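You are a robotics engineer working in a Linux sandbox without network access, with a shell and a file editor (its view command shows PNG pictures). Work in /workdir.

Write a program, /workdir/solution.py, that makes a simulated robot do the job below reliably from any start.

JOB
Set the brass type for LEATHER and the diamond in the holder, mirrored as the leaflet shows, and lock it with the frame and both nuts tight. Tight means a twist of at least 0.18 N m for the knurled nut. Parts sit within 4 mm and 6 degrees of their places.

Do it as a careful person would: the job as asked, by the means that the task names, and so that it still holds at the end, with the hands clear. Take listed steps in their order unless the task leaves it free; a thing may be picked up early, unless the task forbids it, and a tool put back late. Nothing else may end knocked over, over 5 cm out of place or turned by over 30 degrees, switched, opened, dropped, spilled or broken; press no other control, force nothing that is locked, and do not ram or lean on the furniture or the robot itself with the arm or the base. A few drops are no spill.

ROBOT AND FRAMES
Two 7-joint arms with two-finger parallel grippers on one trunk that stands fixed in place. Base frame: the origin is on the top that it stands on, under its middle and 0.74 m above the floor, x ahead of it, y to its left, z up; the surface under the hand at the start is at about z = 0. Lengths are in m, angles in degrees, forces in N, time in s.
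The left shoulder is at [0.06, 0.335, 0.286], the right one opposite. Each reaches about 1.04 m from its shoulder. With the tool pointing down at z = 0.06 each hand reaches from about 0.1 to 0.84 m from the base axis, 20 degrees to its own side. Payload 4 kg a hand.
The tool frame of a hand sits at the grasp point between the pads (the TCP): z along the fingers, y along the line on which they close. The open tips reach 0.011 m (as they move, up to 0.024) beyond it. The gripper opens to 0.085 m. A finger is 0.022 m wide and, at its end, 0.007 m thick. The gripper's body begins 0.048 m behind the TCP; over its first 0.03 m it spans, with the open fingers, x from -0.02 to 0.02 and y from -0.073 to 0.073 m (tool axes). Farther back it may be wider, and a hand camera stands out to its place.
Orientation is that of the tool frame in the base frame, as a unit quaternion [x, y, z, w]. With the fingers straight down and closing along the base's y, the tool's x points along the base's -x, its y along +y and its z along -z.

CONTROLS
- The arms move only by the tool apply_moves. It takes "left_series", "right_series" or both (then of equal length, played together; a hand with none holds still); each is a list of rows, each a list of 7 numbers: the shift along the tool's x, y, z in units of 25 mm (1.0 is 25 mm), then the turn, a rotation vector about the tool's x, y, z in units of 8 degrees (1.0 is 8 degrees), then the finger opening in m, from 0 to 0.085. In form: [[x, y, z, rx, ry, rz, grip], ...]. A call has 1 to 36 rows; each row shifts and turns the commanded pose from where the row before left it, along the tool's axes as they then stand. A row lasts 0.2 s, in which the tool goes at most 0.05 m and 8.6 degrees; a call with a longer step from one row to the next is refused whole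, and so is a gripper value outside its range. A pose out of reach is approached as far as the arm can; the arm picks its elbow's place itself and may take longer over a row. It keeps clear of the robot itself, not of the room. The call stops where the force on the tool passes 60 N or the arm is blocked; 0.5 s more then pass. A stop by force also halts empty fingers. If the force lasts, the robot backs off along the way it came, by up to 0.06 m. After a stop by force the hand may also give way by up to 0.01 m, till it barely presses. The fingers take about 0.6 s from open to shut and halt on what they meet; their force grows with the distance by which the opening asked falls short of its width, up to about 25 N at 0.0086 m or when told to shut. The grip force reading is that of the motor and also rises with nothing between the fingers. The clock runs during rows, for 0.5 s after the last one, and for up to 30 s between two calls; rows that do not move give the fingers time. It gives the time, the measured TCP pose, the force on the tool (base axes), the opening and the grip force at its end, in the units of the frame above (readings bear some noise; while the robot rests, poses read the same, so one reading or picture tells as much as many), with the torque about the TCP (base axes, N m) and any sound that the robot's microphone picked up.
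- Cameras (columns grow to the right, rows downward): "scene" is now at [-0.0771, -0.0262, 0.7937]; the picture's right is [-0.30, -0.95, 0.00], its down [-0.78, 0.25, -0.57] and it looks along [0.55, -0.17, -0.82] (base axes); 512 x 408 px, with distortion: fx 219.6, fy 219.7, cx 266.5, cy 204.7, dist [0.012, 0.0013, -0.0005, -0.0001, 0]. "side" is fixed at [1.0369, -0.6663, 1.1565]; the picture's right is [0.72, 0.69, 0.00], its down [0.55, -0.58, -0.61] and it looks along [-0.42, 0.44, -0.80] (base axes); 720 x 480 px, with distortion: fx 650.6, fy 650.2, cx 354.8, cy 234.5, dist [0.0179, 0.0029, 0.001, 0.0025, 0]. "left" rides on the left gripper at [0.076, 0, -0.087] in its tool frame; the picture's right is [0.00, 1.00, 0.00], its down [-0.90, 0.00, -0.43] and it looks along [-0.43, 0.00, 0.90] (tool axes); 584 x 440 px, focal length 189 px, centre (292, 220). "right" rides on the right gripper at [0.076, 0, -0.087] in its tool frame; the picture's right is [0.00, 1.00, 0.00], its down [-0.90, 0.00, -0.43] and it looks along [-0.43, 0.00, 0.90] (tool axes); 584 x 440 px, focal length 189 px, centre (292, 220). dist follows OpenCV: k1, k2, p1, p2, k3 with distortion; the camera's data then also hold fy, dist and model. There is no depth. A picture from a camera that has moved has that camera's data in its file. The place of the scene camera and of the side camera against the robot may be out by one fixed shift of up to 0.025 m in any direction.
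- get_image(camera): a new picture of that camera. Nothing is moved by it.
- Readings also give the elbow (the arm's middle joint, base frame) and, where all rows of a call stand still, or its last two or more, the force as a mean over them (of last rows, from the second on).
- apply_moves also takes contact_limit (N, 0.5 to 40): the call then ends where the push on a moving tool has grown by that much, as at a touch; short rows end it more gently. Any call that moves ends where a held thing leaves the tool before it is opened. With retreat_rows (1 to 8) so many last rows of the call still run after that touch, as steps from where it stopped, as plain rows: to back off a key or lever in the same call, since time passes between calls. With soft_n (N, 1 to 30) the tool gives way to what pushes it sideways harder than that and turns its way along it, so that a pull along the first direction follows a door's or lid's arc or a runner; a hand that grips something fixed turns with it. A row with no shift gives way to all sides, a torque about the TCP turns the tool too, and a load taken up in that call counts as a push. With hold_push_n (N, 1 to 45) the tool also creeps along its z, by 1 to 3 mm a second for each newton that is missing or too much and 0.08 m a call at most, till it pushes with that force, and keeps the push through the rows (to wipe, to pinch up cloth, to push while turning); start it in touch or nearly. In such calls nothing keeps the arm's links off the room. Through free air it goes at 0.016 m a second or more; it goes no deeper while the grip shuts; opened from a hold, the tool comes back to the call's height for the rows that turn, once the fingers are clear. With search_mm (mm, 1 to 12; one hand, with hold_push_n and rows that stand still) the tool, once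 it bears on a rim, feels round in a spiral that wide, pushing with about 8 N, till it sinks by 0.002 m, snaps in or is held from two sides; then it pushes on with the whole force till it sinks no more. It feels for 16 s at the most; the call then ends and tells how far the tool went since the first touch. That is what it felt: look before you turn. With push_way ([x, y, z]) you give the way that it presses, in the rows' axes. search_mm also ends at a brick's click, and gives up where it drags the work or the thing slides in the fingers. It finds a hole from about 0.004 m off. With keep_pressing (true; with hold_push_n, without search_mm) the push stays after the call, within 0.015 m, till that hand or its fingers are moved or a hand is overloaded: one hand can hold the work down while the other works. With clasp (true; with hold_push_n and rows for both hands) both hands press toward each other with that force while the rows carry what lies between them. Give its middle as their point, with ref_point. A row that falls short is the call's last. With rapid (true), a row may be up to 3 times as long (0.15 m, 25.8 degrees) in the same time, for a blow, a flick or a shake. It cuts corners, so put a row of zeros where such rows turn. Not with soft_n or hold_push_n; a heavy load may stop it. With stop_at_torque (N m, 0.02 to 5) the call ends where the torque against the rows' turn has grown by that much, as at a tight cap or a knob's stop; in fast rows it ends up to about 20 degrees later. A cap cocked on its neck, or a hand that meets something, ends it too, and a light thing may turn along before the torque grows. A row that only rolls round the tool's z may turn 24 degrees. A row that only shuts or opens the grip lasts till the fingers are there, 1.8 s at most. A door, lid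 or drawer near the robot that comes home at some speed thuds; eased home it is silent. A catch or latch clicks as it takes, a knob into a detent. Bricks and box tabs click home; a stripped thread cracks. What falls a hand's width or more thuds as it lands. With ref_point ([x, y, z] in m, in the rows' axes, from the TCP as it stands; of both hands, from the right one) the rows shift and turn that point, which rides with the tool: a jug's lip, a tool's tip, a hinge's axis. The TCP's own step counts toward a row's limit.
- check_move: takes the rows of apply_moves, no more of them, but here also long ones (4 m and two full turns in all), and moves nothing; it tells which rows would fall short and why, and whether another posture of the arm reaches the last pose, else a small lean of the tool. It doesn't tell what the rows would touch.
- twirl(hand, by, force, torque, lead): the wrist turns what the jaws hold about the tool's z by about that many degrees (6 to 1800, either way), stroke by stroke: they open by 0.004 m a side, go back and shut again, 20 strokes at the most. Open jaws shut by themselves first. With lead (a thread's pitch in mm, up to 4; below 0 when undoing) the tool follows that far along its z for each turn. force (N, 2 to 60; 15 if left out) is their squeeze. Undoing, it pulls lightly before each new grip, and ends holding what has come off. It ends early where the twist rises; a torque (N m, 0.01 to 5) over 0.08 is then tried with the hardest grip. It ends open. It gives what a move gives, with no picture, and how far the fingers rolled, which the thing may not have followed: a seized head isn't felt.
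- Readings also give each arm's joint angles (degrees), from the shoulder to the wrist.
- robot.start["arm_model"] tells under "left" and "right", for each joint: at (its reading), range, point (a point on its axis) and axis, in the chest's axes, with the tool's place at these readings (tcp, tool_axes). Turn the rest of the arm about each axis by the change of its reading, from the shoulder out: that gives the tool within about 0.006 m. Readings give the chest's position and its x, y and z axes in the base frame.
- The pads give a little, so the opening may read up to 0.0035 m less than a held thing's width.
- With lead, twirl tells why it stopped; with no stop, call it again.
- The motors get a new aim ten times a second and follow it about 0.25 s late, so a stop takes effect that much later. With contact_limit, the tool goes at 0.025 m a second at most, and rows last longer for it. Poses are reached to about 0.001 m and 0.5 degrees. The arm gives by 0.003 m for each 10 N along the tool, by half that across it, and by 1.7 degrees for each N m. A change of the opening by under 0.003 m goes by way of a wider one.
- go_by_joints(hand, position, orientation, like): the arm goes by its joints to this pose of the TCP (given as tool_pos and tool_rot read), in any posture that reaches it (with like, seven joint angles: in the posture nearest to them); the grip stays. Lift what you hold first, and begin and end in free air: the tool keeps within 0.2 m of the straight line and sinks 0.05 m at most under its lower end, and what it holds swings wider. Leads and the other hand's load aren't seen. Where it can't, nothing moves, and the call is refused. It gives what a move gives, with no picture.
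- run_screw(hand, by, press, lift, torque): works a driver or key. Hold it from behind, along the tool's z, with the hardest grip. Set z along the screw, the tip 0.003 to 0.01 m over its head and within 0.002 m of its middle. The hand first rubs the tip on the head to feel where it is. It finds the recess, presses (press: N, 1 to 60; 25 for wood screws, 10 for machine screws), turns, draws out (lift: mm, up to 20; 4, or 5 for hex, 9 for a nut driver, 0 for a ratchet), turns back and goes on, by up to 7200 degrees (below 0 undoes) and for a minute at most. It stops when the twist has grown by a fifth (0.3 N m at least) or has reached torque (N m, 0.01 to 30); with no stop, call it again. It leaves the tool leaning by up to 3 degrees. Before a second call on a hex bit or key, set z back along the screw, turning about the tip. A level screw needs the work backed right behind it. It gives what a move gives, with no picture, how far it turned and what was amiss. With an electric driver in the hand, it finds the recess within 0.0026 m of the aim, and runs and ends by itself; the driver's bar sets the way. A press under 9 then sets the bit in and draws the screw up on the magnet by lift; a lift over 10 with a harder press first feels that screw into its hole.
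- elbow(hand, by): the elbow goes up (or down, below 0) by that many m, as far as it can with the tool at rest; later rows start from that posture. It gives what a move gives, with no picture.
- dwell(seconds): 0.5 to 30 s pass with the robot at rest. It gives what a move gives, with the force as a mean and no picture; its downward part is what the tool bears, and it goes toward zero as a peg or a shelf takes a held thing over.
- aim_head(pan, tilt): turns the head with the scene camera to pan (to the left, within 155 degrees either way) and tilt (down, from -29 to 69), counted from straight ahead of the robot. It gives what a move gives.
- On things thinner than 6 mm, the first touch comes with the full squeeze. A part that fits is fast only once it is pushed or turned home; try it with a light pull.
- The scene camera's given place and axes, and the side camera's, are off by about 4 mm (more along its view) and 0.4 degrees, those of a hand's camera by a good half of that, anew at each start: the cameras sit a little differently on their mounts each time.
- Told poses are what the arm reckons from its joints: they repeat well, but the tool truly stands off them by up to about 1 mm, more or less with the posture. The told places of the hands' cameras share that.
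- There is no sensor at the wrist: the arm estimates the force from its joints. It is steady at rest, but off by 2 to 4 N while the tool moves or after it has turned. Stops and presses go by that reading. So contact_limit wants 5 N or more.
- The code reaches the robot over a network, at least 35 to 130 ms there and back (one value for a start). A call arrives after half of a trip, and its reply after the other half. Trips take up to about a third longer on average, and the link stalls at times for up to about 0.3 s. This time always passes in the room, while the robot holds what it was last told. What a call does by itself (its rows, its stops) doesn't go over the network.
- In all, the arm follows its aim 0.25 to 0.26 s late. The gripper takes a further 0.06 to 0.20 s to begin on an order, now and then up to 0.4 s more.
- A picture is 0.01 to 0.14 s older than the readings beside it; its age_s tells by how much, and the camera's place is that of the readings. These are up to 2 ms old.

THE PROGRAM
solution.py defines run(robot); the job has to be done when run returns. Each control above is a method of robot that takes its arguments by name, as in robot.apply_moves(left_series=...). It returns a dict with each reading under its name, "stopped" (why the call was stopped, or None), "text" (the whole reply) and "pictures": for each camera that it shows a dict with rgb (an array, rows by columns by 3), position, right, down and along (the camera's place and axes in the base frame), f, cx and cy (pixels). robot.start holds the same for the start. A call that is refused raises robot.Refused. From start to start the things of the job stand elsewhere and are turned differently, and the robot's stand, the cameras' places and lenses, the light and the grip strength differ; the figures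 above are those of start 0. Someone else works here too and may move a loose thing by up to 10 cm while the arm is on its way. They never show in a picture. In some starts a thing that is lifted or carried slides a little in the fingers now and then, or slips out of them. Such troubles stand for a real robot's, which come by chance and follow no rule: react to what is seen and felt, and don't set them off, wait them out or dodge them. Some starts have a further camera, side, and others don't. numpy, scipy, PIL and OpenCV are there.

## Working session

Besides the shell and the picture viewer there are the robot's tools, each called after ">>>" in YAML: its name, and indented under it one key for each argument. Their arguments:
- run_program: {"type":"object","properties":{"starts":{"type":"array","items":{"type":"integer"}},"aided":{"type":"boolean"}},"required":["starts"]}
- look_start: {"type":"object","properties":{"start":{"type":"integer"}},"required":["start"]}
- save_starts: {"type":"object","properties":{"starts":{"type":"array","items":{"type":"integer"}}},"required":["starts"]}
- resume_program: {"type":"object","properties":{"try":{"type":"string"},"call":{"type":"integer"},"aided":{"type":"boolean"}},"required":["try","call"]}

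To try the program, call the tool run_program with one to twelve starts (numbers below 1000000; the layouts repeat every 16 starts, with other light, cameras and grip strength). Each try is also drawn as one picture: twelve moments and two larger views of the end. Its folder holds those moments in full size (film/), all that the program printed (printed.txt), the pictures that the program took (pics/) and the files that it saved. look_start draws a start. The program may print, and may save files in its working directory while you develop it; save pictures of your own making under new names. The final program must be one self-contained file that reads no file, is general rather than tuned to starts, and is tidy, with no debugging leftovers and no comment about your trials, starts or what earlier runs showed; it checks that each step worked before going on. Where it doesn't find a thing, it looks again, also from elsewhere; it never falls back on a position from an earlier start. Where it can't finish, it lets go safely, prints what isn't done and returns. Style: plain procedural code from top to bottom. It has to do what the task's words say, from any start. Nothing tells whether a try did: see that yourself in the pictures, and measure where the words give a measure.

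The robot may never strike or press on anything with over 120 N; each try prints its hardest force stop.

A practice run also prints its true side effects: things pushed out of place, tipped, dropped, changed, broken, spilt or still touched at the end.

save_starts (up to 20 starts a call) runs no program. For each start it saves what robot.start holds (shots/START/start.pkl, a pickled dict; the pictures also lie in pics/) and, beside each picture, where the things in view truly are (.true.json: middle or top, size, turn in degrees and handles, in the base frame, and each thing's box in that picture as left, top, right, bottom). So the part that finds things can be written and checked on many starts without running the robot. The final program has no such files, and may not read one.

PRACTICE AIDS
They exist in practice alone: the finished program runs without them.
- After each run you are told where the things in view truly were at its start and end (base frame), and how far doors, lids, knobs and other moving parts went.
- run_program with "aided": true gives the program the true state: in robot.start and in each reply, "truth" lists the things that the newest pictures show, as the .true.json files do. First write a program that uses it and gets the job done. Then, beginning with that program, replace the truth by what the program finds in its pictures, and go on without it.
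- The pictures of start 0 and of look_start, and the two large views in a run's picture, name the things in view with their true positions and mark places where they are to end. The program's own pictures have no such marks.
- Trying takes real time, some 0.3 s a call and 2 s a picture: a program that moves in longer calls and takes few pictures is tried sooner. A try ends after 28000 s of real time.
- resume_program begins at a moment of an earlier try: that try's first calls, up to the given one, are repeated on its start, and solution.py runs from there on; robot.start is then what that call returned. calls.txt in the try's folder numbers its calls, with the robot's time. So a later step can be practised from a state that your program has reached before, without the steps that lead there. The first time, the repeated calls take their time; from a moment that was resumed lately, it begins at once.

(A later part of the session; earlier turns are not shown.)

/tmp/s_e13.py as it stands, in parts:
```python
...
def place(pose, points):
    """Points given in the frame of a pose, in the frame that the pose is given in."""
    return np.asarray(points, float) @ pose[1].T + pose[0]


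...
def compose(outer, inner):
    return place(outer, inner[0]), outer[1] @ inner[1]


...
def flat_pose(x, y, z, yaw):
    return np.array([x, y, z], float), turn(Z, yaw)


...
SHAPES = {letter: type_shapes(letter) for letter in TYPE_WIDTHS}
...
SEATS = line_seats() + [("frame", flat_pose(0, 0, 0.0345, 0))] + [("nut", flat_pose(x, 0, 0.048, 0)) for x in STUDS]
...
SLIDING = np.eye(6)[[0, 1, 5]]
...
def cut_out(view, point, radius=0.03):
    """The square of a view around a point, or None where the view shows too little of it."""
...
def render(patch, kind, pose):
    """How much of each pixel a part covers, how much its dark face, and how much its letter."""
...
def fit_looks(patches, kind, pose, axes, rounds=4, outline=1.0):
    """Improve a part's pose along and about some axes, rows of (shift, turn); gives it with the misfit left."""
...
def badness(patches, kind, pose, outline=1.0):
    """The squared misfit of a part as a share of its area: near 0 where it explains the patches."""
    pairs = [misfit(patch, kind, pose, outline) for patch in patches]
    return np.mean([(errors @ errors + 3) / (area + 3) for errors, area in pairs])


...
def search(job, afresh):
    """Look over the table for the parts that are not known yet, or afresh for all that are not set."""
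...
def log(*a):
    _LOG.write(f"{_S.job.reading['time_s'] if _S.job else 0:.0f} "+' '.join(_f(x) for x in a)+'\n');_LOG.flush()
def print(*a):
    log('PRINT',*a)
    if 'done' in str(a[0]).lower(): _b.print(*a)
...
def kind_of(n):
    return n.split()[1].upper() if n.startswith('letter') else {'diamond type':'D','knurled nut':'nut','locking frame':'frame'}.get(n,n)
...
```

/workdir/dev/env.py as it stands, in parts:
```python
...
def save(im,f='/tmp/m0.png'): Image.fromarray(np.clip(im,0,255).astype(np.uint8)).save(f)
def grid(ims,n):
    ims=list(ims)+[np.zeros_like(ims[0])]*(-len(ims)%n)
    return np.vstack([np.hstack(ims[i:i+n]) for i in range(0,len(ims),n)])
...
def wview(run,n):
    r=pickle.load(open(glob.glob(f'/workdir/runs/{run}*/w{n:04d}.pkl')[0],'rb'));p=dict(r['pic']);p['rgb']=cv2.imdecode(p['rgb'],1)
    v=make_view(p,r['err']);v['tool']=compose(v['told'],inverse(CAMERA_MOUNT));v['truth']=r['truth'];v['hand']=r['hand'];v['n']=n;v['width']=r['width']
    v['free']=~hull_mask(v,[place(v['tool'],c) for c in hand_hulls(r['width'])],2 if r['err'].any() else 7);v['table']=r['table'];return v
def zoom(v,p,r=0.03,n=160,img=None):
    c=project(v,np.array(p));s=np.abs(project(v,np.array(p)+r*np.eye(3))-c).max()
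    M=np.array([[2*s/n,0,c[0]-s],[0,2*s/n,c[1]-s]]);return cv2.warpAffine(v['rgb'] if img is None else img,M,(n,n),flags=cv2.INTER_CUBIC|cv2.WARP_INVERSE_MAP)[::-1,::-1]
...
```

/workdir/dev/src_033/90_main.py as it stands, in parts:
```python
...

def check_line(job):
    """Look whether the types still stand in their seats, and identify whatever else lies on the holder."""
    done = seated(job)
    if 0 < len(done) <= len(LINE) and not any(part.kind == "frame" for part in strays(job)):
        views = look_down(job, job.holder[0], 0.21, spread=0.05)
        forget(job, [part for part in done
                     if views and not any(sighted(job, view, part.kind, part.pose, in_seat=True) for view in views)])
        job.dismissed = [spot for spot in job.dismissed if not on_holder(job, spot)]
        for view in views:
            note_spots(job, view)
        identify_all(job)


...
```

```bash
cd /workdir; cat src/55_brass.py; cat dev/env.py
```

```text
# ---------------------------------------------------------------- fitting brass parts by their looks

COMPASS = turn(Z, np.arange(0, 360, 22.5))[:, :2, 0]
SLIDING = np.eye(6)[[0, 1, 5]]
# A reading with less doubt than the first is sure, one with more than the second is worthless.
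SURE, HOPELESS = 0.14, 0.28
# What else than an upright type a brass thing may be: the kinds, their ways to rest, how many guesses are followed up.
OTHER_STANCES = ((["nut"], NUT_RESTS[:2], 2), (["nut"], NUT_RESTS[2:], 3), ("DLTAN", TYPE_RESTS, 6))


def cut_out(view, point, radius=0.03):
    """The square of a view around a point, or None where the view shows too little of it."""
    centre = project(view, point)
    size = np.abs(project(view, point + radius * np.vstack([np.eye(3), -np.eye(3)])) - centre).max()
    low = np.maximum(centre - size, 0).astype(int)
    high = np.minimum(centre + size + 1, view["rgb"].shape[1::-1]).astype(int)
    if size > 120 or (high - low).min() < size * 1.3:
        return None
    window = np.s_[low[1]:high[1], low[0]:high[0]]
    patch = {name: view[name] for name in ("pose", "f", "bend")}
    patch.update({name: materials(view)[name][window] for name in ("brass", "wood", "table")})
    grey = cv2.GaussianBlur(view["rgb"][window][..., :2].mean(2), (0, 0), 0.5)
    return dict(patch, centre=view["centre"] - low, grey=grey * np.exp(-view["table"][2]),
                free=view["free"][window].astype(np.float32))


def render(patch, kind, pose):
    """How much of each pixel a part covers, how much its dark face, and how much its letter."""
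    rows, columns = patch["grey"].shape
    canvas = np.zeros((3 * rows, 3 * columns, 3), np.uint8)
    height = local(pose, patch["pose"][0])[2]
    shapes = [(points, paint) for points, paint, side in SHAPES[kind] if side == 0 or side * height > 0.012]
    pixels = project(patch, place(pose, np.vstack([points for points, _ in shapes])))
    pixels, done = np.round((3 * pixels + 1) * 16).astype(np.int32), 0
    for points, paint in shapes:
        cv2.fillConvexPoly(canvas, cv2.convexHull(pixels[done:done + len(points)]), paint, shift=4)
        done += len(points)
    drawn = cv2.resize(canvas, (columns, rows), interpolation=cv2.INTER_AREA).astype(np.float32) / 255
    return cv2.split(cv2.GaussianBlur(drawn, (5, 5), 0.85))


def misfit(patch, kind, pose, outline):
    """Pixel by pixel, how the patch differs from a part's outline (weighted) and face; and the part's area.

    Brass that is some way from the part is taken for a neighbour.
    """
    cover, face, letter = render(patch, kind, pose)
    near = np.minimum(8 * cv2.GaussianBlur(cover, (0, 0), 3), 1)
    errors = outline * (patch["brass"] - cover) * near * (1 - face) ** 2
    inner = face ** 3 * patch["free"]
    if inner.sum() > 5:
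        share = letter / np.maximum(face, 0.01)
        dark, light = ((patch["grey"] * inner * part).sum() / ((inner * part).sum() + 1e-3)
                       for part in ((1 - share) ** 4, share ** 4))
        dark = min(dark, 0.45)
        errors = errors + inner * (np.clip((patch["grey"] - dark) / max(light - dark, 0.25), -0.2, 1.2) - share)
    return (errors * patch["free"]).ravel(), ((cover if outline else face) * patch["free"]).sum()


def fit_looks(patches, kind, pose, axes, rounds=4, outline=1.0):
    """Improve a part's pose along and about some axes, rows of (shift, turn); gives it with the misfit left."""
    def moved(values):
        shift, spin = np.split(values @ axes, 2)
        return pose[0] + shift / 1000, Rotation.from_rotvec(3 * spin, degrees=True).as_matrix() @ pose[1]

    def errors(values):
        return np.concatenate([misfit(patch, kind, moved(values), outline)[0] for patch in patches])

    values, now = np.zeros(len(axes)), errors(np.zeros(len(axes)))
    for _ in range(rounds):
        slope = np.array([errors(values + step) - errors(values - step) for step in 0.35 * np.eye(len(axes))]) / 0.7
        step = np.clip(-np.linalg.solve(slope @ slope.T + 0.02 * np.eye(len(axes)), slope @ now), -1.5, 1.5)
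        trials = [(errors(values + size * step), size) for size in (0.6, 1.2, 2.4)]
        better, size = min(trials, key=lambda trial: trial[0] @ trial[0])
        if better @ better >= now @ now:
            break
        values, now = values + size * step, better
    return moved(values)


def badness(patches, kind, pose, outline=1.0):
    """The squared misfit of a part as a share of its area: near 0 where it explains the patches."""
    pairs = [misfit(patch, kind, pose, outline) for patch in patches]
    return np.mean([(errors @ errors + 3) / (area + 3) for errors, area in pairs])


def face_template(letter, yaw):
    """A type's letter, less its mean and of unit length, and the mask of its face, as they lie on a level grid."""
    camera = {"pose": (Z + 0.0115 * Z, turn(X, 180)), "f": 1 / FACE_STEP, "bend": 0, "centre": np.array([18, 18]),
              "grey": np.zeros((37, 37))}
    _, face, stroke = (layer[::-1].ravel() for layer in render(camera, letter, flat_pose(0, 0, 0, yaw)))
    share, mask = stroke / np.maximum(face, 0.01), face > 0.6
    return unit((share - share[mask].mean()) * mask), mask.astype(np.float32)


FACE_STEP = 0.0008
FACES = list(itertools.product(TYPE_WIDTHS, range(0, 360, 10)))
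FACE_LETTERS, FACE_MASKS = np.moveaxis([face_template(*face) for face in FACES], 0, -1)


def face_guesses(patches, point, floors, tilts):
    """Standing types (kind, pose, floor) whose faces are most like what shows near a point."""
    guesses = []
    for floor, tilt in itertools.product(floors, tilts):
        middle = np.append(point[:2], floor - (OUTLINES["E"] @ tilt[2]).min())
        cells = place((middle, tilt), level_grid((0, 0), 0.027, FACE_STEP) + 0.0115 * Z)
        table = sum(sample(patch["table"], project(patch, cells)) for patch in patches) / len(patches)
        table = cv2.erode(table, np.ones((7, 7)))
        top = sum(sample(np.log(patch["grey"] + 0.25), project(patch, cells)) for patch in patches).astype(np.float32)
        table, top = (sliding_window_view(layer, (37, 37)).reshape(-1, 37 * 37) for layer in (table, top - top.mean()))
        areas = FACE_MASKS.sum(0)
        spread = np.sqrt(np.maximum(top ** 2 @ FACE_MASKS - (top @ FACE_MASKS) ** 2 / areas, 1e-3))
        scores = top @ FACE_LETTERS / spread - 2 * table @ FACE_MASKS / areas
        middles = cells[18:-18, 18:-18].reshape(-1, 3) - 0.0115 * tilt[:, 2]
        guesses += [(-score.max(), letter, (middles[score.argmax()], tilt @ turn(Z, yaw)), floor)
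                    for (letter, yaw), score in zip(FACES, scores.T)]
    guesses.sort(key=lambda guess: guess[0])
    guesses = [guess[1:] for guess in guesses if guess[0] < guesses[0][0] + 0.3]
    return [guess for letter in TYPE_WIDTHS
            for guess in [each for each in guesses if each[0] == letter][:6 * len(tilts)]]


def blob_of(patch, point, halved):
    """The pixels of the brass thing nearest to a point, or of its nearer half; None if there is none."""
    brass = (patch["brass"] * patch["free"] > 0.45).astype(np.uint8)
    count, labels, stats, _ = cv2.connectedComponentsWithStats(cv2.dilate(brass, np.ones((3, 3), np.uint8)))
    blobs = [np.argwhere((labels == label) & (brass > 0))[:, ::-1] for label in range(1, count)
             if stats[label, cv2.CC_STAT_AREA] > brass.size / 40]
    if halved:
        lengthwise = [(blob - blob.mean(0)) @ np.linalg.eigh(np.cov(blob.T))[1][:, 1] for blob in blobs]
        blobs = [blob[side * along > 0] for blob, along in zip(blobs, lengthwise) for side in (1, -1)]
    return min(blobs, key=lambda blob: np.linalg.norm(blob.mean(0) - project(patch, point)), default=None)


def centred(views, point, halved):
    """The middle of the brass thing near a point, and the patches and blobs that show it.

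    A view in which the brass glares, and so shows much less of its colour than in the others, is left out.
    """
    for _ in range(3):
        found = [(patch, blob) for view in views
                 if (patch := cut_out(view, point)) and (blob := blob_of(patch, point, halved)) is not None]
        middles = [on_plane(patch, (blob.min(0) + blob.max(0)) / 2, point[2]) for patch, blob in found]
        point = np.mean(middles or [point], 0)
    found.sort(key=lambda pair: -len(pair[1]))
    return point, [pair for rank, pair in enumerate(found) if rank < 2 or len(pair[1]) > 0.4 * len(found[0][1])]


def resting_guesses(patch, blob, floors, kinds, rests):
    """Resting poses (kind, pose, floor) whose outlines are most like that of a blob."""
    extent = (blob @ COMPASS.T).max(0) + 0.4
    guesses = []
    for kind, floor, rest in itertools.product(kinds, floors, rests):
        axes = turn(Z, [0] if kind == "nut" and abs(rest[2, 2]) > 0.9 else np.arange(0, 360, 12)) @ rest
        outlines = OUTLINES[kind] @ np.swapaxes(axes, 1, 2)
        middle = on_plane(patch, blob.mean(0), floor - outlines[0, :, 2].min())
        slope = COMPASS @ (project(patch, middle + 0.001 * np.array([X, Y])) - project(patch, middle)).T * 1000
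        errors = extent - (project(patch, middle + outlines) @ COMPASS.T).max(1)
        shifts = errors @ np.linalg.pinv(slope).T
        left = np.std(errors - shifts @ slope.T, axis=1) + 0.5 * np.abs(errors.mean(1))
        guesses += [(left[i], kind, (middle + np.append(shifts[i], 0), axes[i]), floor) for i in np.argsort(left)[:8]]
    return [guess[1:] for guess in sorted(guesses, key=lambda guess: guess[0])[:70]]


def refined(patches, guesses, count, outline, propped=False):
    """So many of the best guesses that are unlike each other, fitted to the patches: (doubt, kind, pose, floor).

    A part that is propped on something may also sit higher or lower, and be rolled about its own z.
    """
    readings = []
    for kind, pose, floor in sorted(guesses, key=lambda guess: badness(patches, *guess[:2], outline)):
        alike = [other for other in readings if (kind, floor) == (other[1], other[3])]
        if len(readings) < count and all(angle_between(pose[1], other[2][1]) > 20 for other in alike):
            axes = np.vstack([SLIDING, np.r_[Z, 0, 0, 0], np.r_[0, 0, 0, pose[1][:, 2]]]) if propped else SLIDING
            pose = fit_looks(patches, kind, pose, axes, len(axes), outline)
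            ring = pose[0] * [1, 1, 0] + disc(0.024, floor)
            wood = np.mean([sample(patch["wood"], project(patch, ring[None]), 0.5) for patch in patches])
            unlikely = 0.1 * ramp(abs(wood - (floor == BOARD_TOP)), 0.4, 0.8) + 0.02 * (abs(pose[1][2, 2]) < 0.9)
            readings.append((badness(patches, kind, pose) + unlikely + 0.03 * propped, kind, pose, floor))
    return readings


def recognise(views, point, floors):
    """The likeliest readings (doubt, kind, pose, floor) of the brass thing near a point, the best first.

    It is tried as an upright type, as a nut or a lying type, as a propped type, and as one of two things that touch.
    """
    def unsure():
        return len(found) > 1 and all(reading[0] > SURE for reading in readings)

    def outlined(kinds, rests):
        return [guess for pair in found[:2] for guess in resting_guesses(*pair, floors, kinds, rests)]

    readings = []
    for halved in (False, True):
        middle, found = centred(views, point, halved)
        patches = [patch for patch, _ in found]
        if unsure():
            readings += refined(patches, face_guesses(patches, middle, floors, [np.eye(3)]), 4, 0.0)
        if unsure():
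            for kinds, rests, count in OTHER_STANCES:
                readings += refined(patches, outlined(kinds, rests), count, 1.0)
        if unsure():
            readings += refined(patches, face_guesses(patches, middle, floors, TYPE_TILTS), 4, 1.0, propped=True)
            readings += refined(patches, outlined("DLTAN", TYPE_PROPS), 6, 1.0, propped=True)
    return sorted(readings, key=lambda reading: reading[0])
import sys,glob,pickle,os,time
sys.path.insert(0,'/workdir');sys.path.insert(0,'/workdir/dev')
from PIL import Image
for _f in sorted(glob.glob('/workdir/src/*.py')): exec(compile(open(_f).read(),_f,'exec'))
np.set_printoptions(precision=3,suppress=True,linewidth=170)
def pic(f):
    r=pickle.load(open(f,'rb'));return list(r['pictures'].values())[0]
def start_views(s):
    st=pickle.load(open(f'/workdir/shots/{s}/start.pkl','rb'));V={}
    for k,p in st['pictures'].items():
        v=make_view(p)
        if k in HANDS:
            tool=np.array(st[k+'_tool_pos']),Rotation.from_quat(st[k+'_tool_rot']).as_matrix()
            v['free']=~hull_mask(v,[place(tool,c) for c in hand_hulls(0.085)],7)
        v['table']=table_colour(v,table_colour(v));V[k]=v
    return st,V
def save(im,f='/tmp/m0.png'): Image.fromarray(np.clip(im,0,255).astype(np.uint8)).save(f)
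def grid(ims,n):
    ims=list(ims)+[np.zeros_like(ims[0])]*(-len(ims)%n)
    return np.vstack([np.hstack(ims[i:i+n]) for i in range(0,len(ims),n)])
ERR0=np.array([2.21,.71,-1.65,-0.025,.225,.04])
def ortho(v,pose,w,h,res):
    u=(np.arange(w)-(w-1)/2)*res;t=-(np.arange(h)-(h-1)/2)*res
    P=place(pose,np.stack(np.meshgrid(u,t,[0.]),-1)[:,:,0]);uv=project(v,P).astype(np.float32)
    return cv2.remap(v['rgb'],uv[...,0],uv[...,1],cv2.INTER_CUBIC)

def hview(f,err=np.zeros(6),w=0.085):
    r=pickle.load(open(f,'rb'));k,p=list(r['pictures'].items())[0];v=make_view(p,err)
    if 'reading' in r: w=r['reading'][k+'_width'];v['reading']=r['reading']
    v['tool']=compose(v['told'],inverse(CAMERA_MOUNT))
    v['free']=~hull_mask(v,[place(v['tool'],c) for c in hand_hulls(w)],6 if not np.any(err) else 2)
    v['table']=table_colour(v,table_colour(v));return v
def dots(v,pix,k=2,im=None,col=(255,0,0)):
    if im is None: im=cv2.resize(v['rgb'],None,fx=k,fy=k,interpolation=cv2.INTER_CUBIC)
    for u,w in (np.asarray(pix).reshape(-1,2)+.5)*k:
        if 0<=u<im.shape[1] and 0<=w<im.shape[0]: im[int(w),int(u)]=col
    return im
def rview(f,width=None):
    r=pickle.load(open(f,'rb'));k,p=list(r['pictures'].items())[0];v=make_view(p,r['err']);v['reading']=r['reading'];v['truth']=r.get('truth');v['hand']=k
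    v['tool']=compose(v['told'],inverse(CAMERA_MOUNT))
    v['free']=~hull_mask(v,[place(v['tool'],c) for c in hand_hulls(width or r['reading'][k+'_width'])],2)
    v['table']=table_colour(v,table_colour(v));return v
def crop(v,x0=252,x1=332,y0=215,y1=305,k=3): return cv2.resize(v['rgb'][y0:y1,x0:x1][::-1,::-1],None,fx=k,fy=k,interpolation=cv2.INTER_CUBIC)
def wview(run,n):
    r=pickle.load(open(glob.glob(f'/workdir/runs/{run}*/w{n:04d}.pkl')[0],'rb'));p=dict(r['pic']);p['rgb']=cv2.imdecode(p['rgb'],1)
    v=make_view(p,r['err']);v['tool']=compose(v['told'],inverse(CAMERA_MOUNT));v['truth']=r['truth'];v['hand']=r['hand'];v['n']=n;v['width']=r['width']
    v['free']=~hull_mask(v,[place(v['tool'],c) for c in hand_hulls(r['width'])],2 if r['err'].any() else 7);v['table']=r['table'];return v
def zoom(v,p,r=0.03,n=160,img=None):
    c=project(v,np.array(p));s=np.abs(project(v,np.array(p)+r*np.eye(3))-c).max()
    M=np.array([[2*s/n,0,c[0]-s],[0,2*s/n,c[1]-s]]);return cv2.warpAffine(v['rgb'] if img is None else img,M,(n,n),flags=cv2.INTER_CUBIC|cv2.WARP_INVERSE_MAP)[::-1,::-1]
import re
def cases(runs):
    out=[]
    for f in sorted(sum([glob.glob(f'/workdir/runs/{r}*/log.txt') for r in runs],[])):
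        run=f.split('/')[-2]
        for l in open(f):
            m=re.match(r'\d+ recognise \(([\d ]+)()\) \[(\S+) (\S+) (\S+)\]',l)
            if m:
                V=[wview(run,int(n)) for n in m[1].split()];p=np.array([float(m[i]) for i in (3,4,5)])/1000
                T=[t for v in V for t in v['truth'] if 'centre' in t and kind_of(t['name']) in SHAPES and np.linalg.norm(t['centre'][:2]-p[:2])<0.025]
                out.append((run,V,p,T[0] if T else None))
    return out
def kind_of(n):
    return n.split()[1].upper() if n.startswith('letter') else {'diamond type':'D','knurled nut':'nut','locking frame':'frame'}.get(n,n)
def frame_cases(runs):
    out=[]
    for f in sorted(sum([glob.glob(f'/workdir/runs/{r}*/log.txt') for r in runs],[])):
        run=f.split('/')[-2]
        for l in open(f):
            if ' holder [' in l:
                h=re.search(r'holder \[(\S+) (\S+) \S+\] (\S+)',l);H=flat_pose(float(h[1])/1000,float(h[2])/1000,0,float(h[3]))
            m=re.match(r'\d+ fit_frame \(([\d ]+)\) \((\S+) (\S+) (\S+)\)',l)
            if m: out.append((run,[int(n) for n in m[1].split()],[float(m[i]) for i in (2,3,4)],H))
    return out
def frame_truth(V):
    T=[t for v in V for t in v['truth'] if t['name']=='locking frame']
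    return T[0] if T else None
```

```bash
cd /workdir; ./py <<'E'
R='037_start142';ims=[]
for n,p in [(220,(.545,-.042,.04)),(263,(.545,-.042,.04)),(265,(.545,-.042,.04)),(348,(.545,-.042,.04)),(412,(.555,-.042,.04)),(687,(.5,-.042,.04)),(888,(.5,-.042,.04)),(890,(.5,-.042,.04)),(892,(.5,-.042,.04)),(901,(.5,-.042,.04))]:
    v=wview(R,n);im=np.ascontiguousarray(zoom(v,p,.04,250));cv2.putText(im,str(n),(3,14),0,.5,(255,0,0));ims.append(im)
for n in (229,233,357,361,410):
    v=wview(R,n);p=place(v['tool'],(0,0,.025)) if n<400 else (.555,-.042,.04);im=np.ascontiguousarray(zoom(v,p,.04,250));cv2.putText(im,str(n),(3,14),0,.5,(255,0,0));ims.append(im)
    print(n,[(kind_of(t['name']),t['centre'].round(3).tolist(),t['yaw'],t.get('tilt')) for t in v['truth'] if 'centre' in t and kind_of(t['name']) in 'LE'],v['tool'][0])
save(grid(ims,5))
E
```

```text
Traceback (most recent call last):
  File "/workdir/dev/_t.py", line 7, in <module>
    print(n,[(kind_of(t['name']),t['centre'].round(3).tolist(),t['yaw'],t.get('tilt')) for t in v['truth'] if 'centre' in t and kind_of(t['name']) in 'LE'],v['tool'][0])
                                 ^^^^^^^^^^^^^^^^^
AttributeError: 'list' object has no attribute 'round'. Did you mean: 'count'?
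```

View /tmp/m0.png

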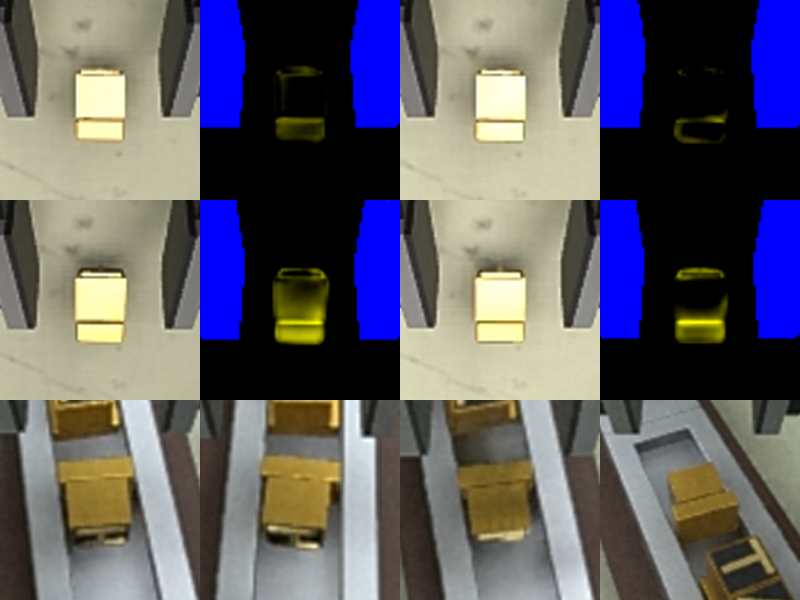

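```bash
cd /workdir; ./py <<'E'
R='037_start142';ims=[]
for n,p in [(220,(.545,-.042,.04)),(263,(.545,-.042,.04)),(265,(.545,-.042,.04)),(348,(.545,-.042,.04)),(412,(.555,-.042,.04)),(687,(.5,-.042,.04)),(888,(.5,-.042,.04)),(890,(.5,-.042,.04)),(892,(.5,-.042,.04)),(901,(.5,-.042,.04))]:
    v=wview(R,n);im=np.ascontiguousarray(zoom(v,p,.04,250));cv2.putText(im,str(n),(3,14),0,.5,(255,0,0));ims.append(im)
for n in (229,233,357,361,410):
    v=wview(R,n);p=place(v['tool'],(0,0,.025)) if n<400 else (.555,-.042,.04);im=np.ascontiguousarray(zoom(v,p,.04,250));cv2.putText(im,str(n),(3,14),0,.5,(255,0,0));ims.append(im)
    print(n,[(kind_of(t['name']),t['centre'],t['yaw'],t.get('tilt')) for t in v['truth'] if 'centre' in t and kind_of(t['name']) in 'LE'],v['tool'][0])
save(grid(ims,5))
E
```

```text
229 [('L', [0.518, -0.212, 0.069], -29.0, 3), ('E', [0.21, -0.224, 0.012], 90.0, 0), ('E', [0.5, -0.203, 0.07], -23.0, 34)] [ 0.502 -0.203  0.094]
233 [('L', [0.458, -0.162, 0.069], -29.0, 3), ('E', [0.21, -0.224, 0.012], 90.0, 0), ('E', [0.44, -0.153, 0.07], -23.0, 34)] [ 0.441 -0.153  0.094]
357 [('L', [0.464, -0.251, 0.065], 0.0, 8), ('E', [0.31, -0.131, 0.012], 29.0, 0), ('E', [0.439, -0.252, 0.062], 5.0, 87)] [ 0.448 -0.252  0.088]
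361 [('L', [0.641, -0.24, 0.064], 30.0, 13), ('E', [0.31, -0.131, 0.012], 29.0, 0), ('E', [0.619, -0.253, 0.061], 32.0, 84)] [ 0.627 -0.248  0.088]
410 [('L', [0.648, 0.083, 0.008], -118.0, 90), ('E', [0.31, -0.131, 0.012], 29.0, 0), ('E', [0.627, 0.045, 0.008], -77.0, 90)] [ 0.588 -0.099  0.123]
```

View /tmp/m0.png

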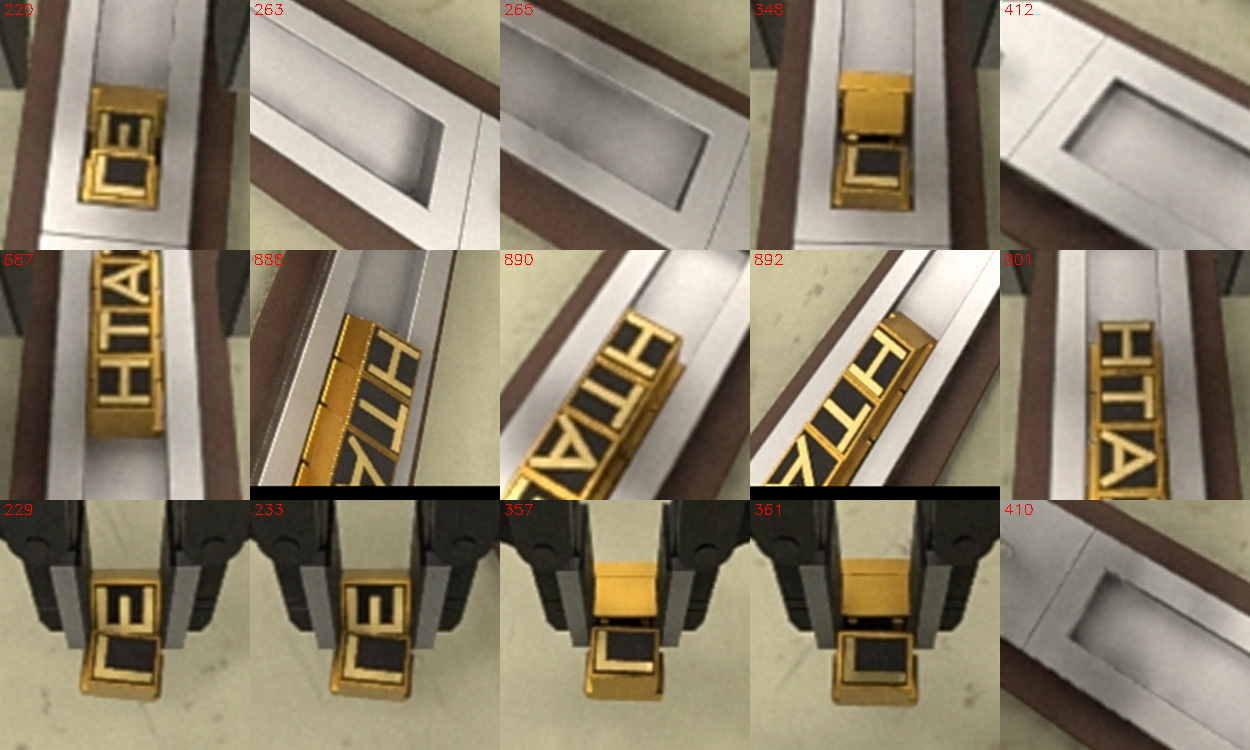

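```bash
cd /workdir; cat dev/t_rec.py | head -50; cat src/25_hand.py; cat > dev/t_seat.py <<'E'
exec(open('env.py').read())
from multiprocessing import Pool
def one(f):
    run=f.split('/')[-2];out=[];seen=set()
    for l in open(f):
        if ' holder [' in l:
            h=re.search(r'holder \[(\S+) (\S+) \S+\] (\S+)',l);H=flat_pose(float(h[1])/1000,float(h[2])/1000,0,float(h[3]))
        m=re.match(r'\d+ sighted (\d+) ([A-Z]) seat',l)
        if m and int(m[1]) not in seen:
            n=int(m[1]);seen.add(n);v=wview(run,n)
            T=[t for t in v['truth'] if 'centre' in t and kind_of(t['name']) in SHAPES]
            empties=0
            for kind,seat in SEATS[:8]:
                pose=compose(H,seat);near=[t for t in T if np.linalg.norm(t['centre']-pose[0])<0.004 and kind_of(t['name'])==kind and (t.get('tilt') or 0)<5]
                empty=all(np.linalg.norm(t['centre']-pose[0])>0.014 for t in T)
                if near and (kind!=m[2] and np.random.rand()<.7): continue
                if empty:
                    empties+=1
                    if empties>1: continue
                if not near and not empty: continue
                p=cut_out(v,pose[0])
                if not p: continue
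                s=fit_looks([p],kind,pose,SLIDING,6,0.0);b=badness([p],kind,s,0.0)
                cover,face,letter=render(p,kind,s)
                w=cover*p['free'];w2=letter*p['free']
                out.append((run,n,kind,bool(near),b,np.linalg.norm(s[0]-pose[0]),(p['brass']*w).sum()/(w.sum()+1),(p['brass']*w2).sum()/(w2.sum()+1)))
    return out
F=sorted(sum([glob.glob(f'/workdir/runs/{r}*/log.txt') for r in sys.argv[1:]],[]))
with Pool(2) as P: R=sum(P.map(one,F),[])
pickle.dump(R,open('/tmp/seat.pkl','wb'))
for pos in (True,False):
    A=np.array([r[4:] for r in R if r[3]==pos]);print(pos,len(A));print(np.percentile(A,[0,.5,2,10,50,90,98,99.5,100],axis=0).T)
    ok=A[(A[:,0]<.11)&(A[:,1]<.007)];print(' pass',len(ok),np.percentile(ok[:,2],[0,.5,2,50,98,100]) if len(ok) else '')
E
cd dev; time OMP_NUM_THREADS=1 python3 t_seat.py 030 031 037
```

```text
import sys,re,glob,time
exec(open('/workdir/dev/env.py').read())
from multiprocessing import Pool
def todo(runs):
    out=[]
    for f in sorted(sum([glob.glob(f'/workdir/runs/{r}*/log.txt') for r in runs],[])):
        for l in open(f):
            m=re.match(r'\d+ recognise \(([\d ]+)()\) \[(\S+) (\S+) (\S+)\]',l)
            if m: out.append((f.split('/')[-2],[int(n) for n in m[1].split()],np.array([float(m[i]) for i in (3,4,5)])/1000,open(f).read()))
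    return out
def one(c):
    run,ns,p,txt=c;V=[wview(run,n) for n in ns]
    m=re.search(r'holder \[(\S+) (\S+) \S+\] (\S+)',txt)
    on=m and (np.abs(local(flat_pose(float(m[1])/1000,float(m[2])/1000,0,float(m[3])),p)[:2])<[.145,.05]).all()
    if on and 'H' not in os.environ: return None
    t0=time.process_time();R=recognise(V,p,HOLDER_FLOORS if on else (0.0,BOARD_TOP));dt=time.process_time()-t0
    q=R[0][2][0] if R and R[0][0]<HOPELESS else p
    T=[t for t in V[-1]['truth'] if 'centre' in t and kind_of(t['name']) in SHAPES and np.linalg.norm(t['centre'][:2]-q[:2])<0.03]
    T=min(T,key=lambda t:np.linalg.norm(t['centre']-q)) if T else None
    desc=f"{run} {ns} {[(r[1],round(float(r[0]),3),r[3],round(yaw_of(r[2][1])),round(float(r[2][1][2,2]),1)) for r in R[:3]]}"
    if T is None: return ('none',R[0][0] if R else 9,dt,desc,bool(R) and R[0][0]<HOPELESS)
    k=kind_of(T['name']);tilt=T.get('tilt') or 0
    if not R: return ('miss',9,dt,desc+k,True)
    d,kind,pose,_=R[0];off=np.abs(T['centre']-pose[0]).max()*1000
    mt=np.degrees(np.arccos(np.clip(pose[1][2,2],-1,1)))
    same=(kind==k if tilt<20 or k=='nut' else kind!='nut')
    tiltok=abs(mt-tilt)<22 or abs(180-mt-tilt)<22 and k!='nut' and tilt>20
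    cls='nut' if k=='nut' else 'up' if tilt<20 else 'lying'
    rival=[r[0] for r in R if (r[1]!=kind if cls!='lying' else r[1]=='nut' or r[2][1][2,2]>.9) or cls=='nut' and abs(r[2][1][2,2]-pose[1][2,2])>.5]
    mar=min(rival,default=1)-d
    return (cls,d,dt,desc+f" truth {k} tilt {tilt} off {off:.1f} margin {mar:.2f}",not(same and tiltok and off<3.5 and d<0.16 and mar>0.02))
C=todo(sys.argv[1:])
with Pool(2) as P: out=[o for o in P.map(one,C,4) if o]
for o in out:
    if o[4]: print(o[0],o[3])
for c in ('up','nut','lying','none'):
    d=[o[1] for o in out if o[0]==c]
    if d: print(c,len(d),np.percentile(d,[0,50,90,99,100]),'cpu',np.mean([o[2] for o in out if o[0]==c]))


# ---------------------------------------------------------------- the hand

CAMERA_MOUNT = np.array([0.0758, 0.0, -0.0871]), turn(Y, -25.48) @ turn(Z, 90)
WIDE_OPEN = 0.085


def tip_reach(opening):
    """How far the fingertips stand beyond the TCP; they swing forward as they shut."""
    return 0.024 - 0.94 * (0.057 - np.sqrt(0.057 ** 2 - (opening / 2 - 0.005) ** 2))


def hand_hulls(opening):
    """Convex point clouds, in the tool frame, that cover the fingers and their links."""
    tip, inner = tip_reach(opening), opening / 2
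    pad = corners((-0.011, 0.011), (inner, inner + 0.007), [tip])
    root = corners((-0.012, 0.012), (inner, inner + 0.015), [tip - 0.037])
    knee = corners((-0.019, 0.019), (inner - 0.002, inner + 0.030), [tip - 0.047])
    body = corners((-0.02, 0.02), (0.0, 0.058 + 0.18 * opening), (-0.05, -0.075))
    half = [np.vstack([pad, root]), np.vstack([root, knee]), np.vstack([knee, body])]
    return half + [cloud * [1, -1, 1] for cloud in half]


def hand_balls(opening):
    """Balls (x, y, z, radius), in the tool frame, that stand for the hand among obstacles."""
    tip, inner = tip_reach(opening), opening / 2
    finger = [(x, inner + y * (0.007 + 0.2 * back), tip - back, 0)
              for x in (-0.011, 0, 0.011) for y in (0, 1) for back in (0, 0.009, 0.018, 0.028)]
    finger += [(x, inner + 0.014, tip - 0.047, 0.015) for x in (-0.007, 0.007)]
    finger += [(0, 0.040 + 0.18 * opening, -0.06, 0.022), (0, 0.018, -0.068, 0.024)]
    body = [(0, 0, -0.11, 0.048), (-0.04, 0, -0.1, 0.032), (0.05, 0, -0.1, 0.025), (0.084, 0, -0.1, 0.024),
            (0.055, 0, -0.15, 0.04)]
    return np.vstack([finger, np.array(finger) * [1, -1, 1, 1], body])
True 1119
[[0.007 0.009 0.01  0.014 0.026 0.042 0.061 0.078 0.142]
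 [0.    0.    0.    0.    0.001 0.002 0.002 0.003 0.003]
 [0.092 0.181 0.213 0.251 0.349 0.46  0.531 0.56  0.58 ]
 [0.009 0.063 0.129 0.201 0.307 0.387 0.454 0.49  0.645]]
 pass 1118 [0.092 0.181 0.213 0.349 0.531 0.58 ]
False 493
[[0.073 0.078 0.107 0.156 0.291 0.421 0.535 0.69  0.784]
 [0.    0.    0.    0.    0.001 0.003 0.005 0.005 0.008]
 [0.    0.    0.    0.    0.047 0.197 0.392 0.643 0.669]
 [0.    0.    0.    0.    0.    0.317 0.734 0.848 0.981]]
 pass 12 [0.033 0.034 0.038 0.152 0.182 0.183]
real	0m36.270s
user	0m45.005s
sys	0m1.578s
```

```bash
cd /workdir; cat > dev/t_seat2.py <<'E'
exec(open('env.py').read())
from multiprocessing import Pool
def one(f):
    run=f.split('/')[-2];out=[];L=open(f).read().split('\n')
    for i,l in enumerate(L):
        if ' holder [' in l:
            h=re.search(r'holder \[(\S+) (\S+) \S+\] (\S+)',l);H=flat_pose(float(h[1])/1000,float(h[2])/1000,0,float(h[3]))
        m=' check_line' in l and re.match(r'\d+ sighted (\d+) L seat',L[i+1])
        if m:
            n=int(m[1])
            try: V=[wview(run,n+k) for k in (0,2,4)]
            except IndexError: continue
            T=[t for v in V for t in v['truth'] if 'centre' in t and kind_of(t['name']) in SHAPES];empties=0
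            for kind,seat in SEATS[:8]:
                pose=compose(H,seat);near=[t for t in T if np.linalg.norm(t['centre']-pose[0])<0.004 and kind_of(t['name'])==kind and (t.get('tilt') or 0)<5]
                empty=all(np.linalg.norm(t['centre']-pose[0])>0.014 for t in T);empties+=empty
                if not near and not (empty and empties<3): continue
                row=[]
                for v in V:
                    p=cut_out(v,pose[0])
                    if not p: row.append((9,9,0));continue
                    s=fit_looks([p],kind,pose,SLIDING,6,0.0);b=badness([p],kind,s,0.0)
                    w=render(p,kind,s)[0]*p['free']
                    row.append((b,np.linalg.norm(s[0]-pose[0]),(p['brass']*w).sum()/(w.sum()+1)))
                out.append((run,n,kind,bool(near),np.array(row)))
    return out
F=sorted(sum([glob.glob(f'/workdir/runs/{r}*/log.txt') for r in sys.argv[1:]],[]))
with Pool(2) as P: R=sum(P.map(one,F),[])
pickle.dump(R,open('/tmp/seat2.pkl','wb'))
for pos in (True,False):
    A=np.array([r[4] for r in R if r[3]==pos]);b=np.where(A[...,1]<.007,A[...,0],9);s=np.sort(b,1)
    print(pos,len(A),'best',np.percentile(s[:,0],[0,1,5,50,95,99,100]),'second',np.percentile(s[:,1],[0,1,5,50,95,99,100]))
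    print('  pass any .11',(s[:,0]<.11).sum(),'two',(s[:,1]<.11).sum(),'any .07',(s[:,0]<.07).sum(),'any .06',(s[:,0]<.06).sum(),'brass',((b<.11)&(A[...,2]>.19)).any(1).sum())
E
cd dev; time OMP_NUM_THREADS=1 python3 t_seat2.py 024 030 031 033 034 037
```

```text
True 1131 best [0.007 0.009 0.011 0.019 0.042 0.058 0.236] second [0.009 0.011 0.014 0.026 9.    9.    9.   ]
  pass any .11 1130 two 1013 any .07 1127 any .06 1122 brass 1128
False 345 best [0.078 0.1   0.122 0.253 0.387 0.423 0.44 ] second [0.135 0.169 0.196 0.315 0.455 9.    9.   ]
  pass any .11 8 two 0 any .07 0 any .06 0 brass 0
real	0m55.959s
user	1m37.688s
sys	0m1.620s
```

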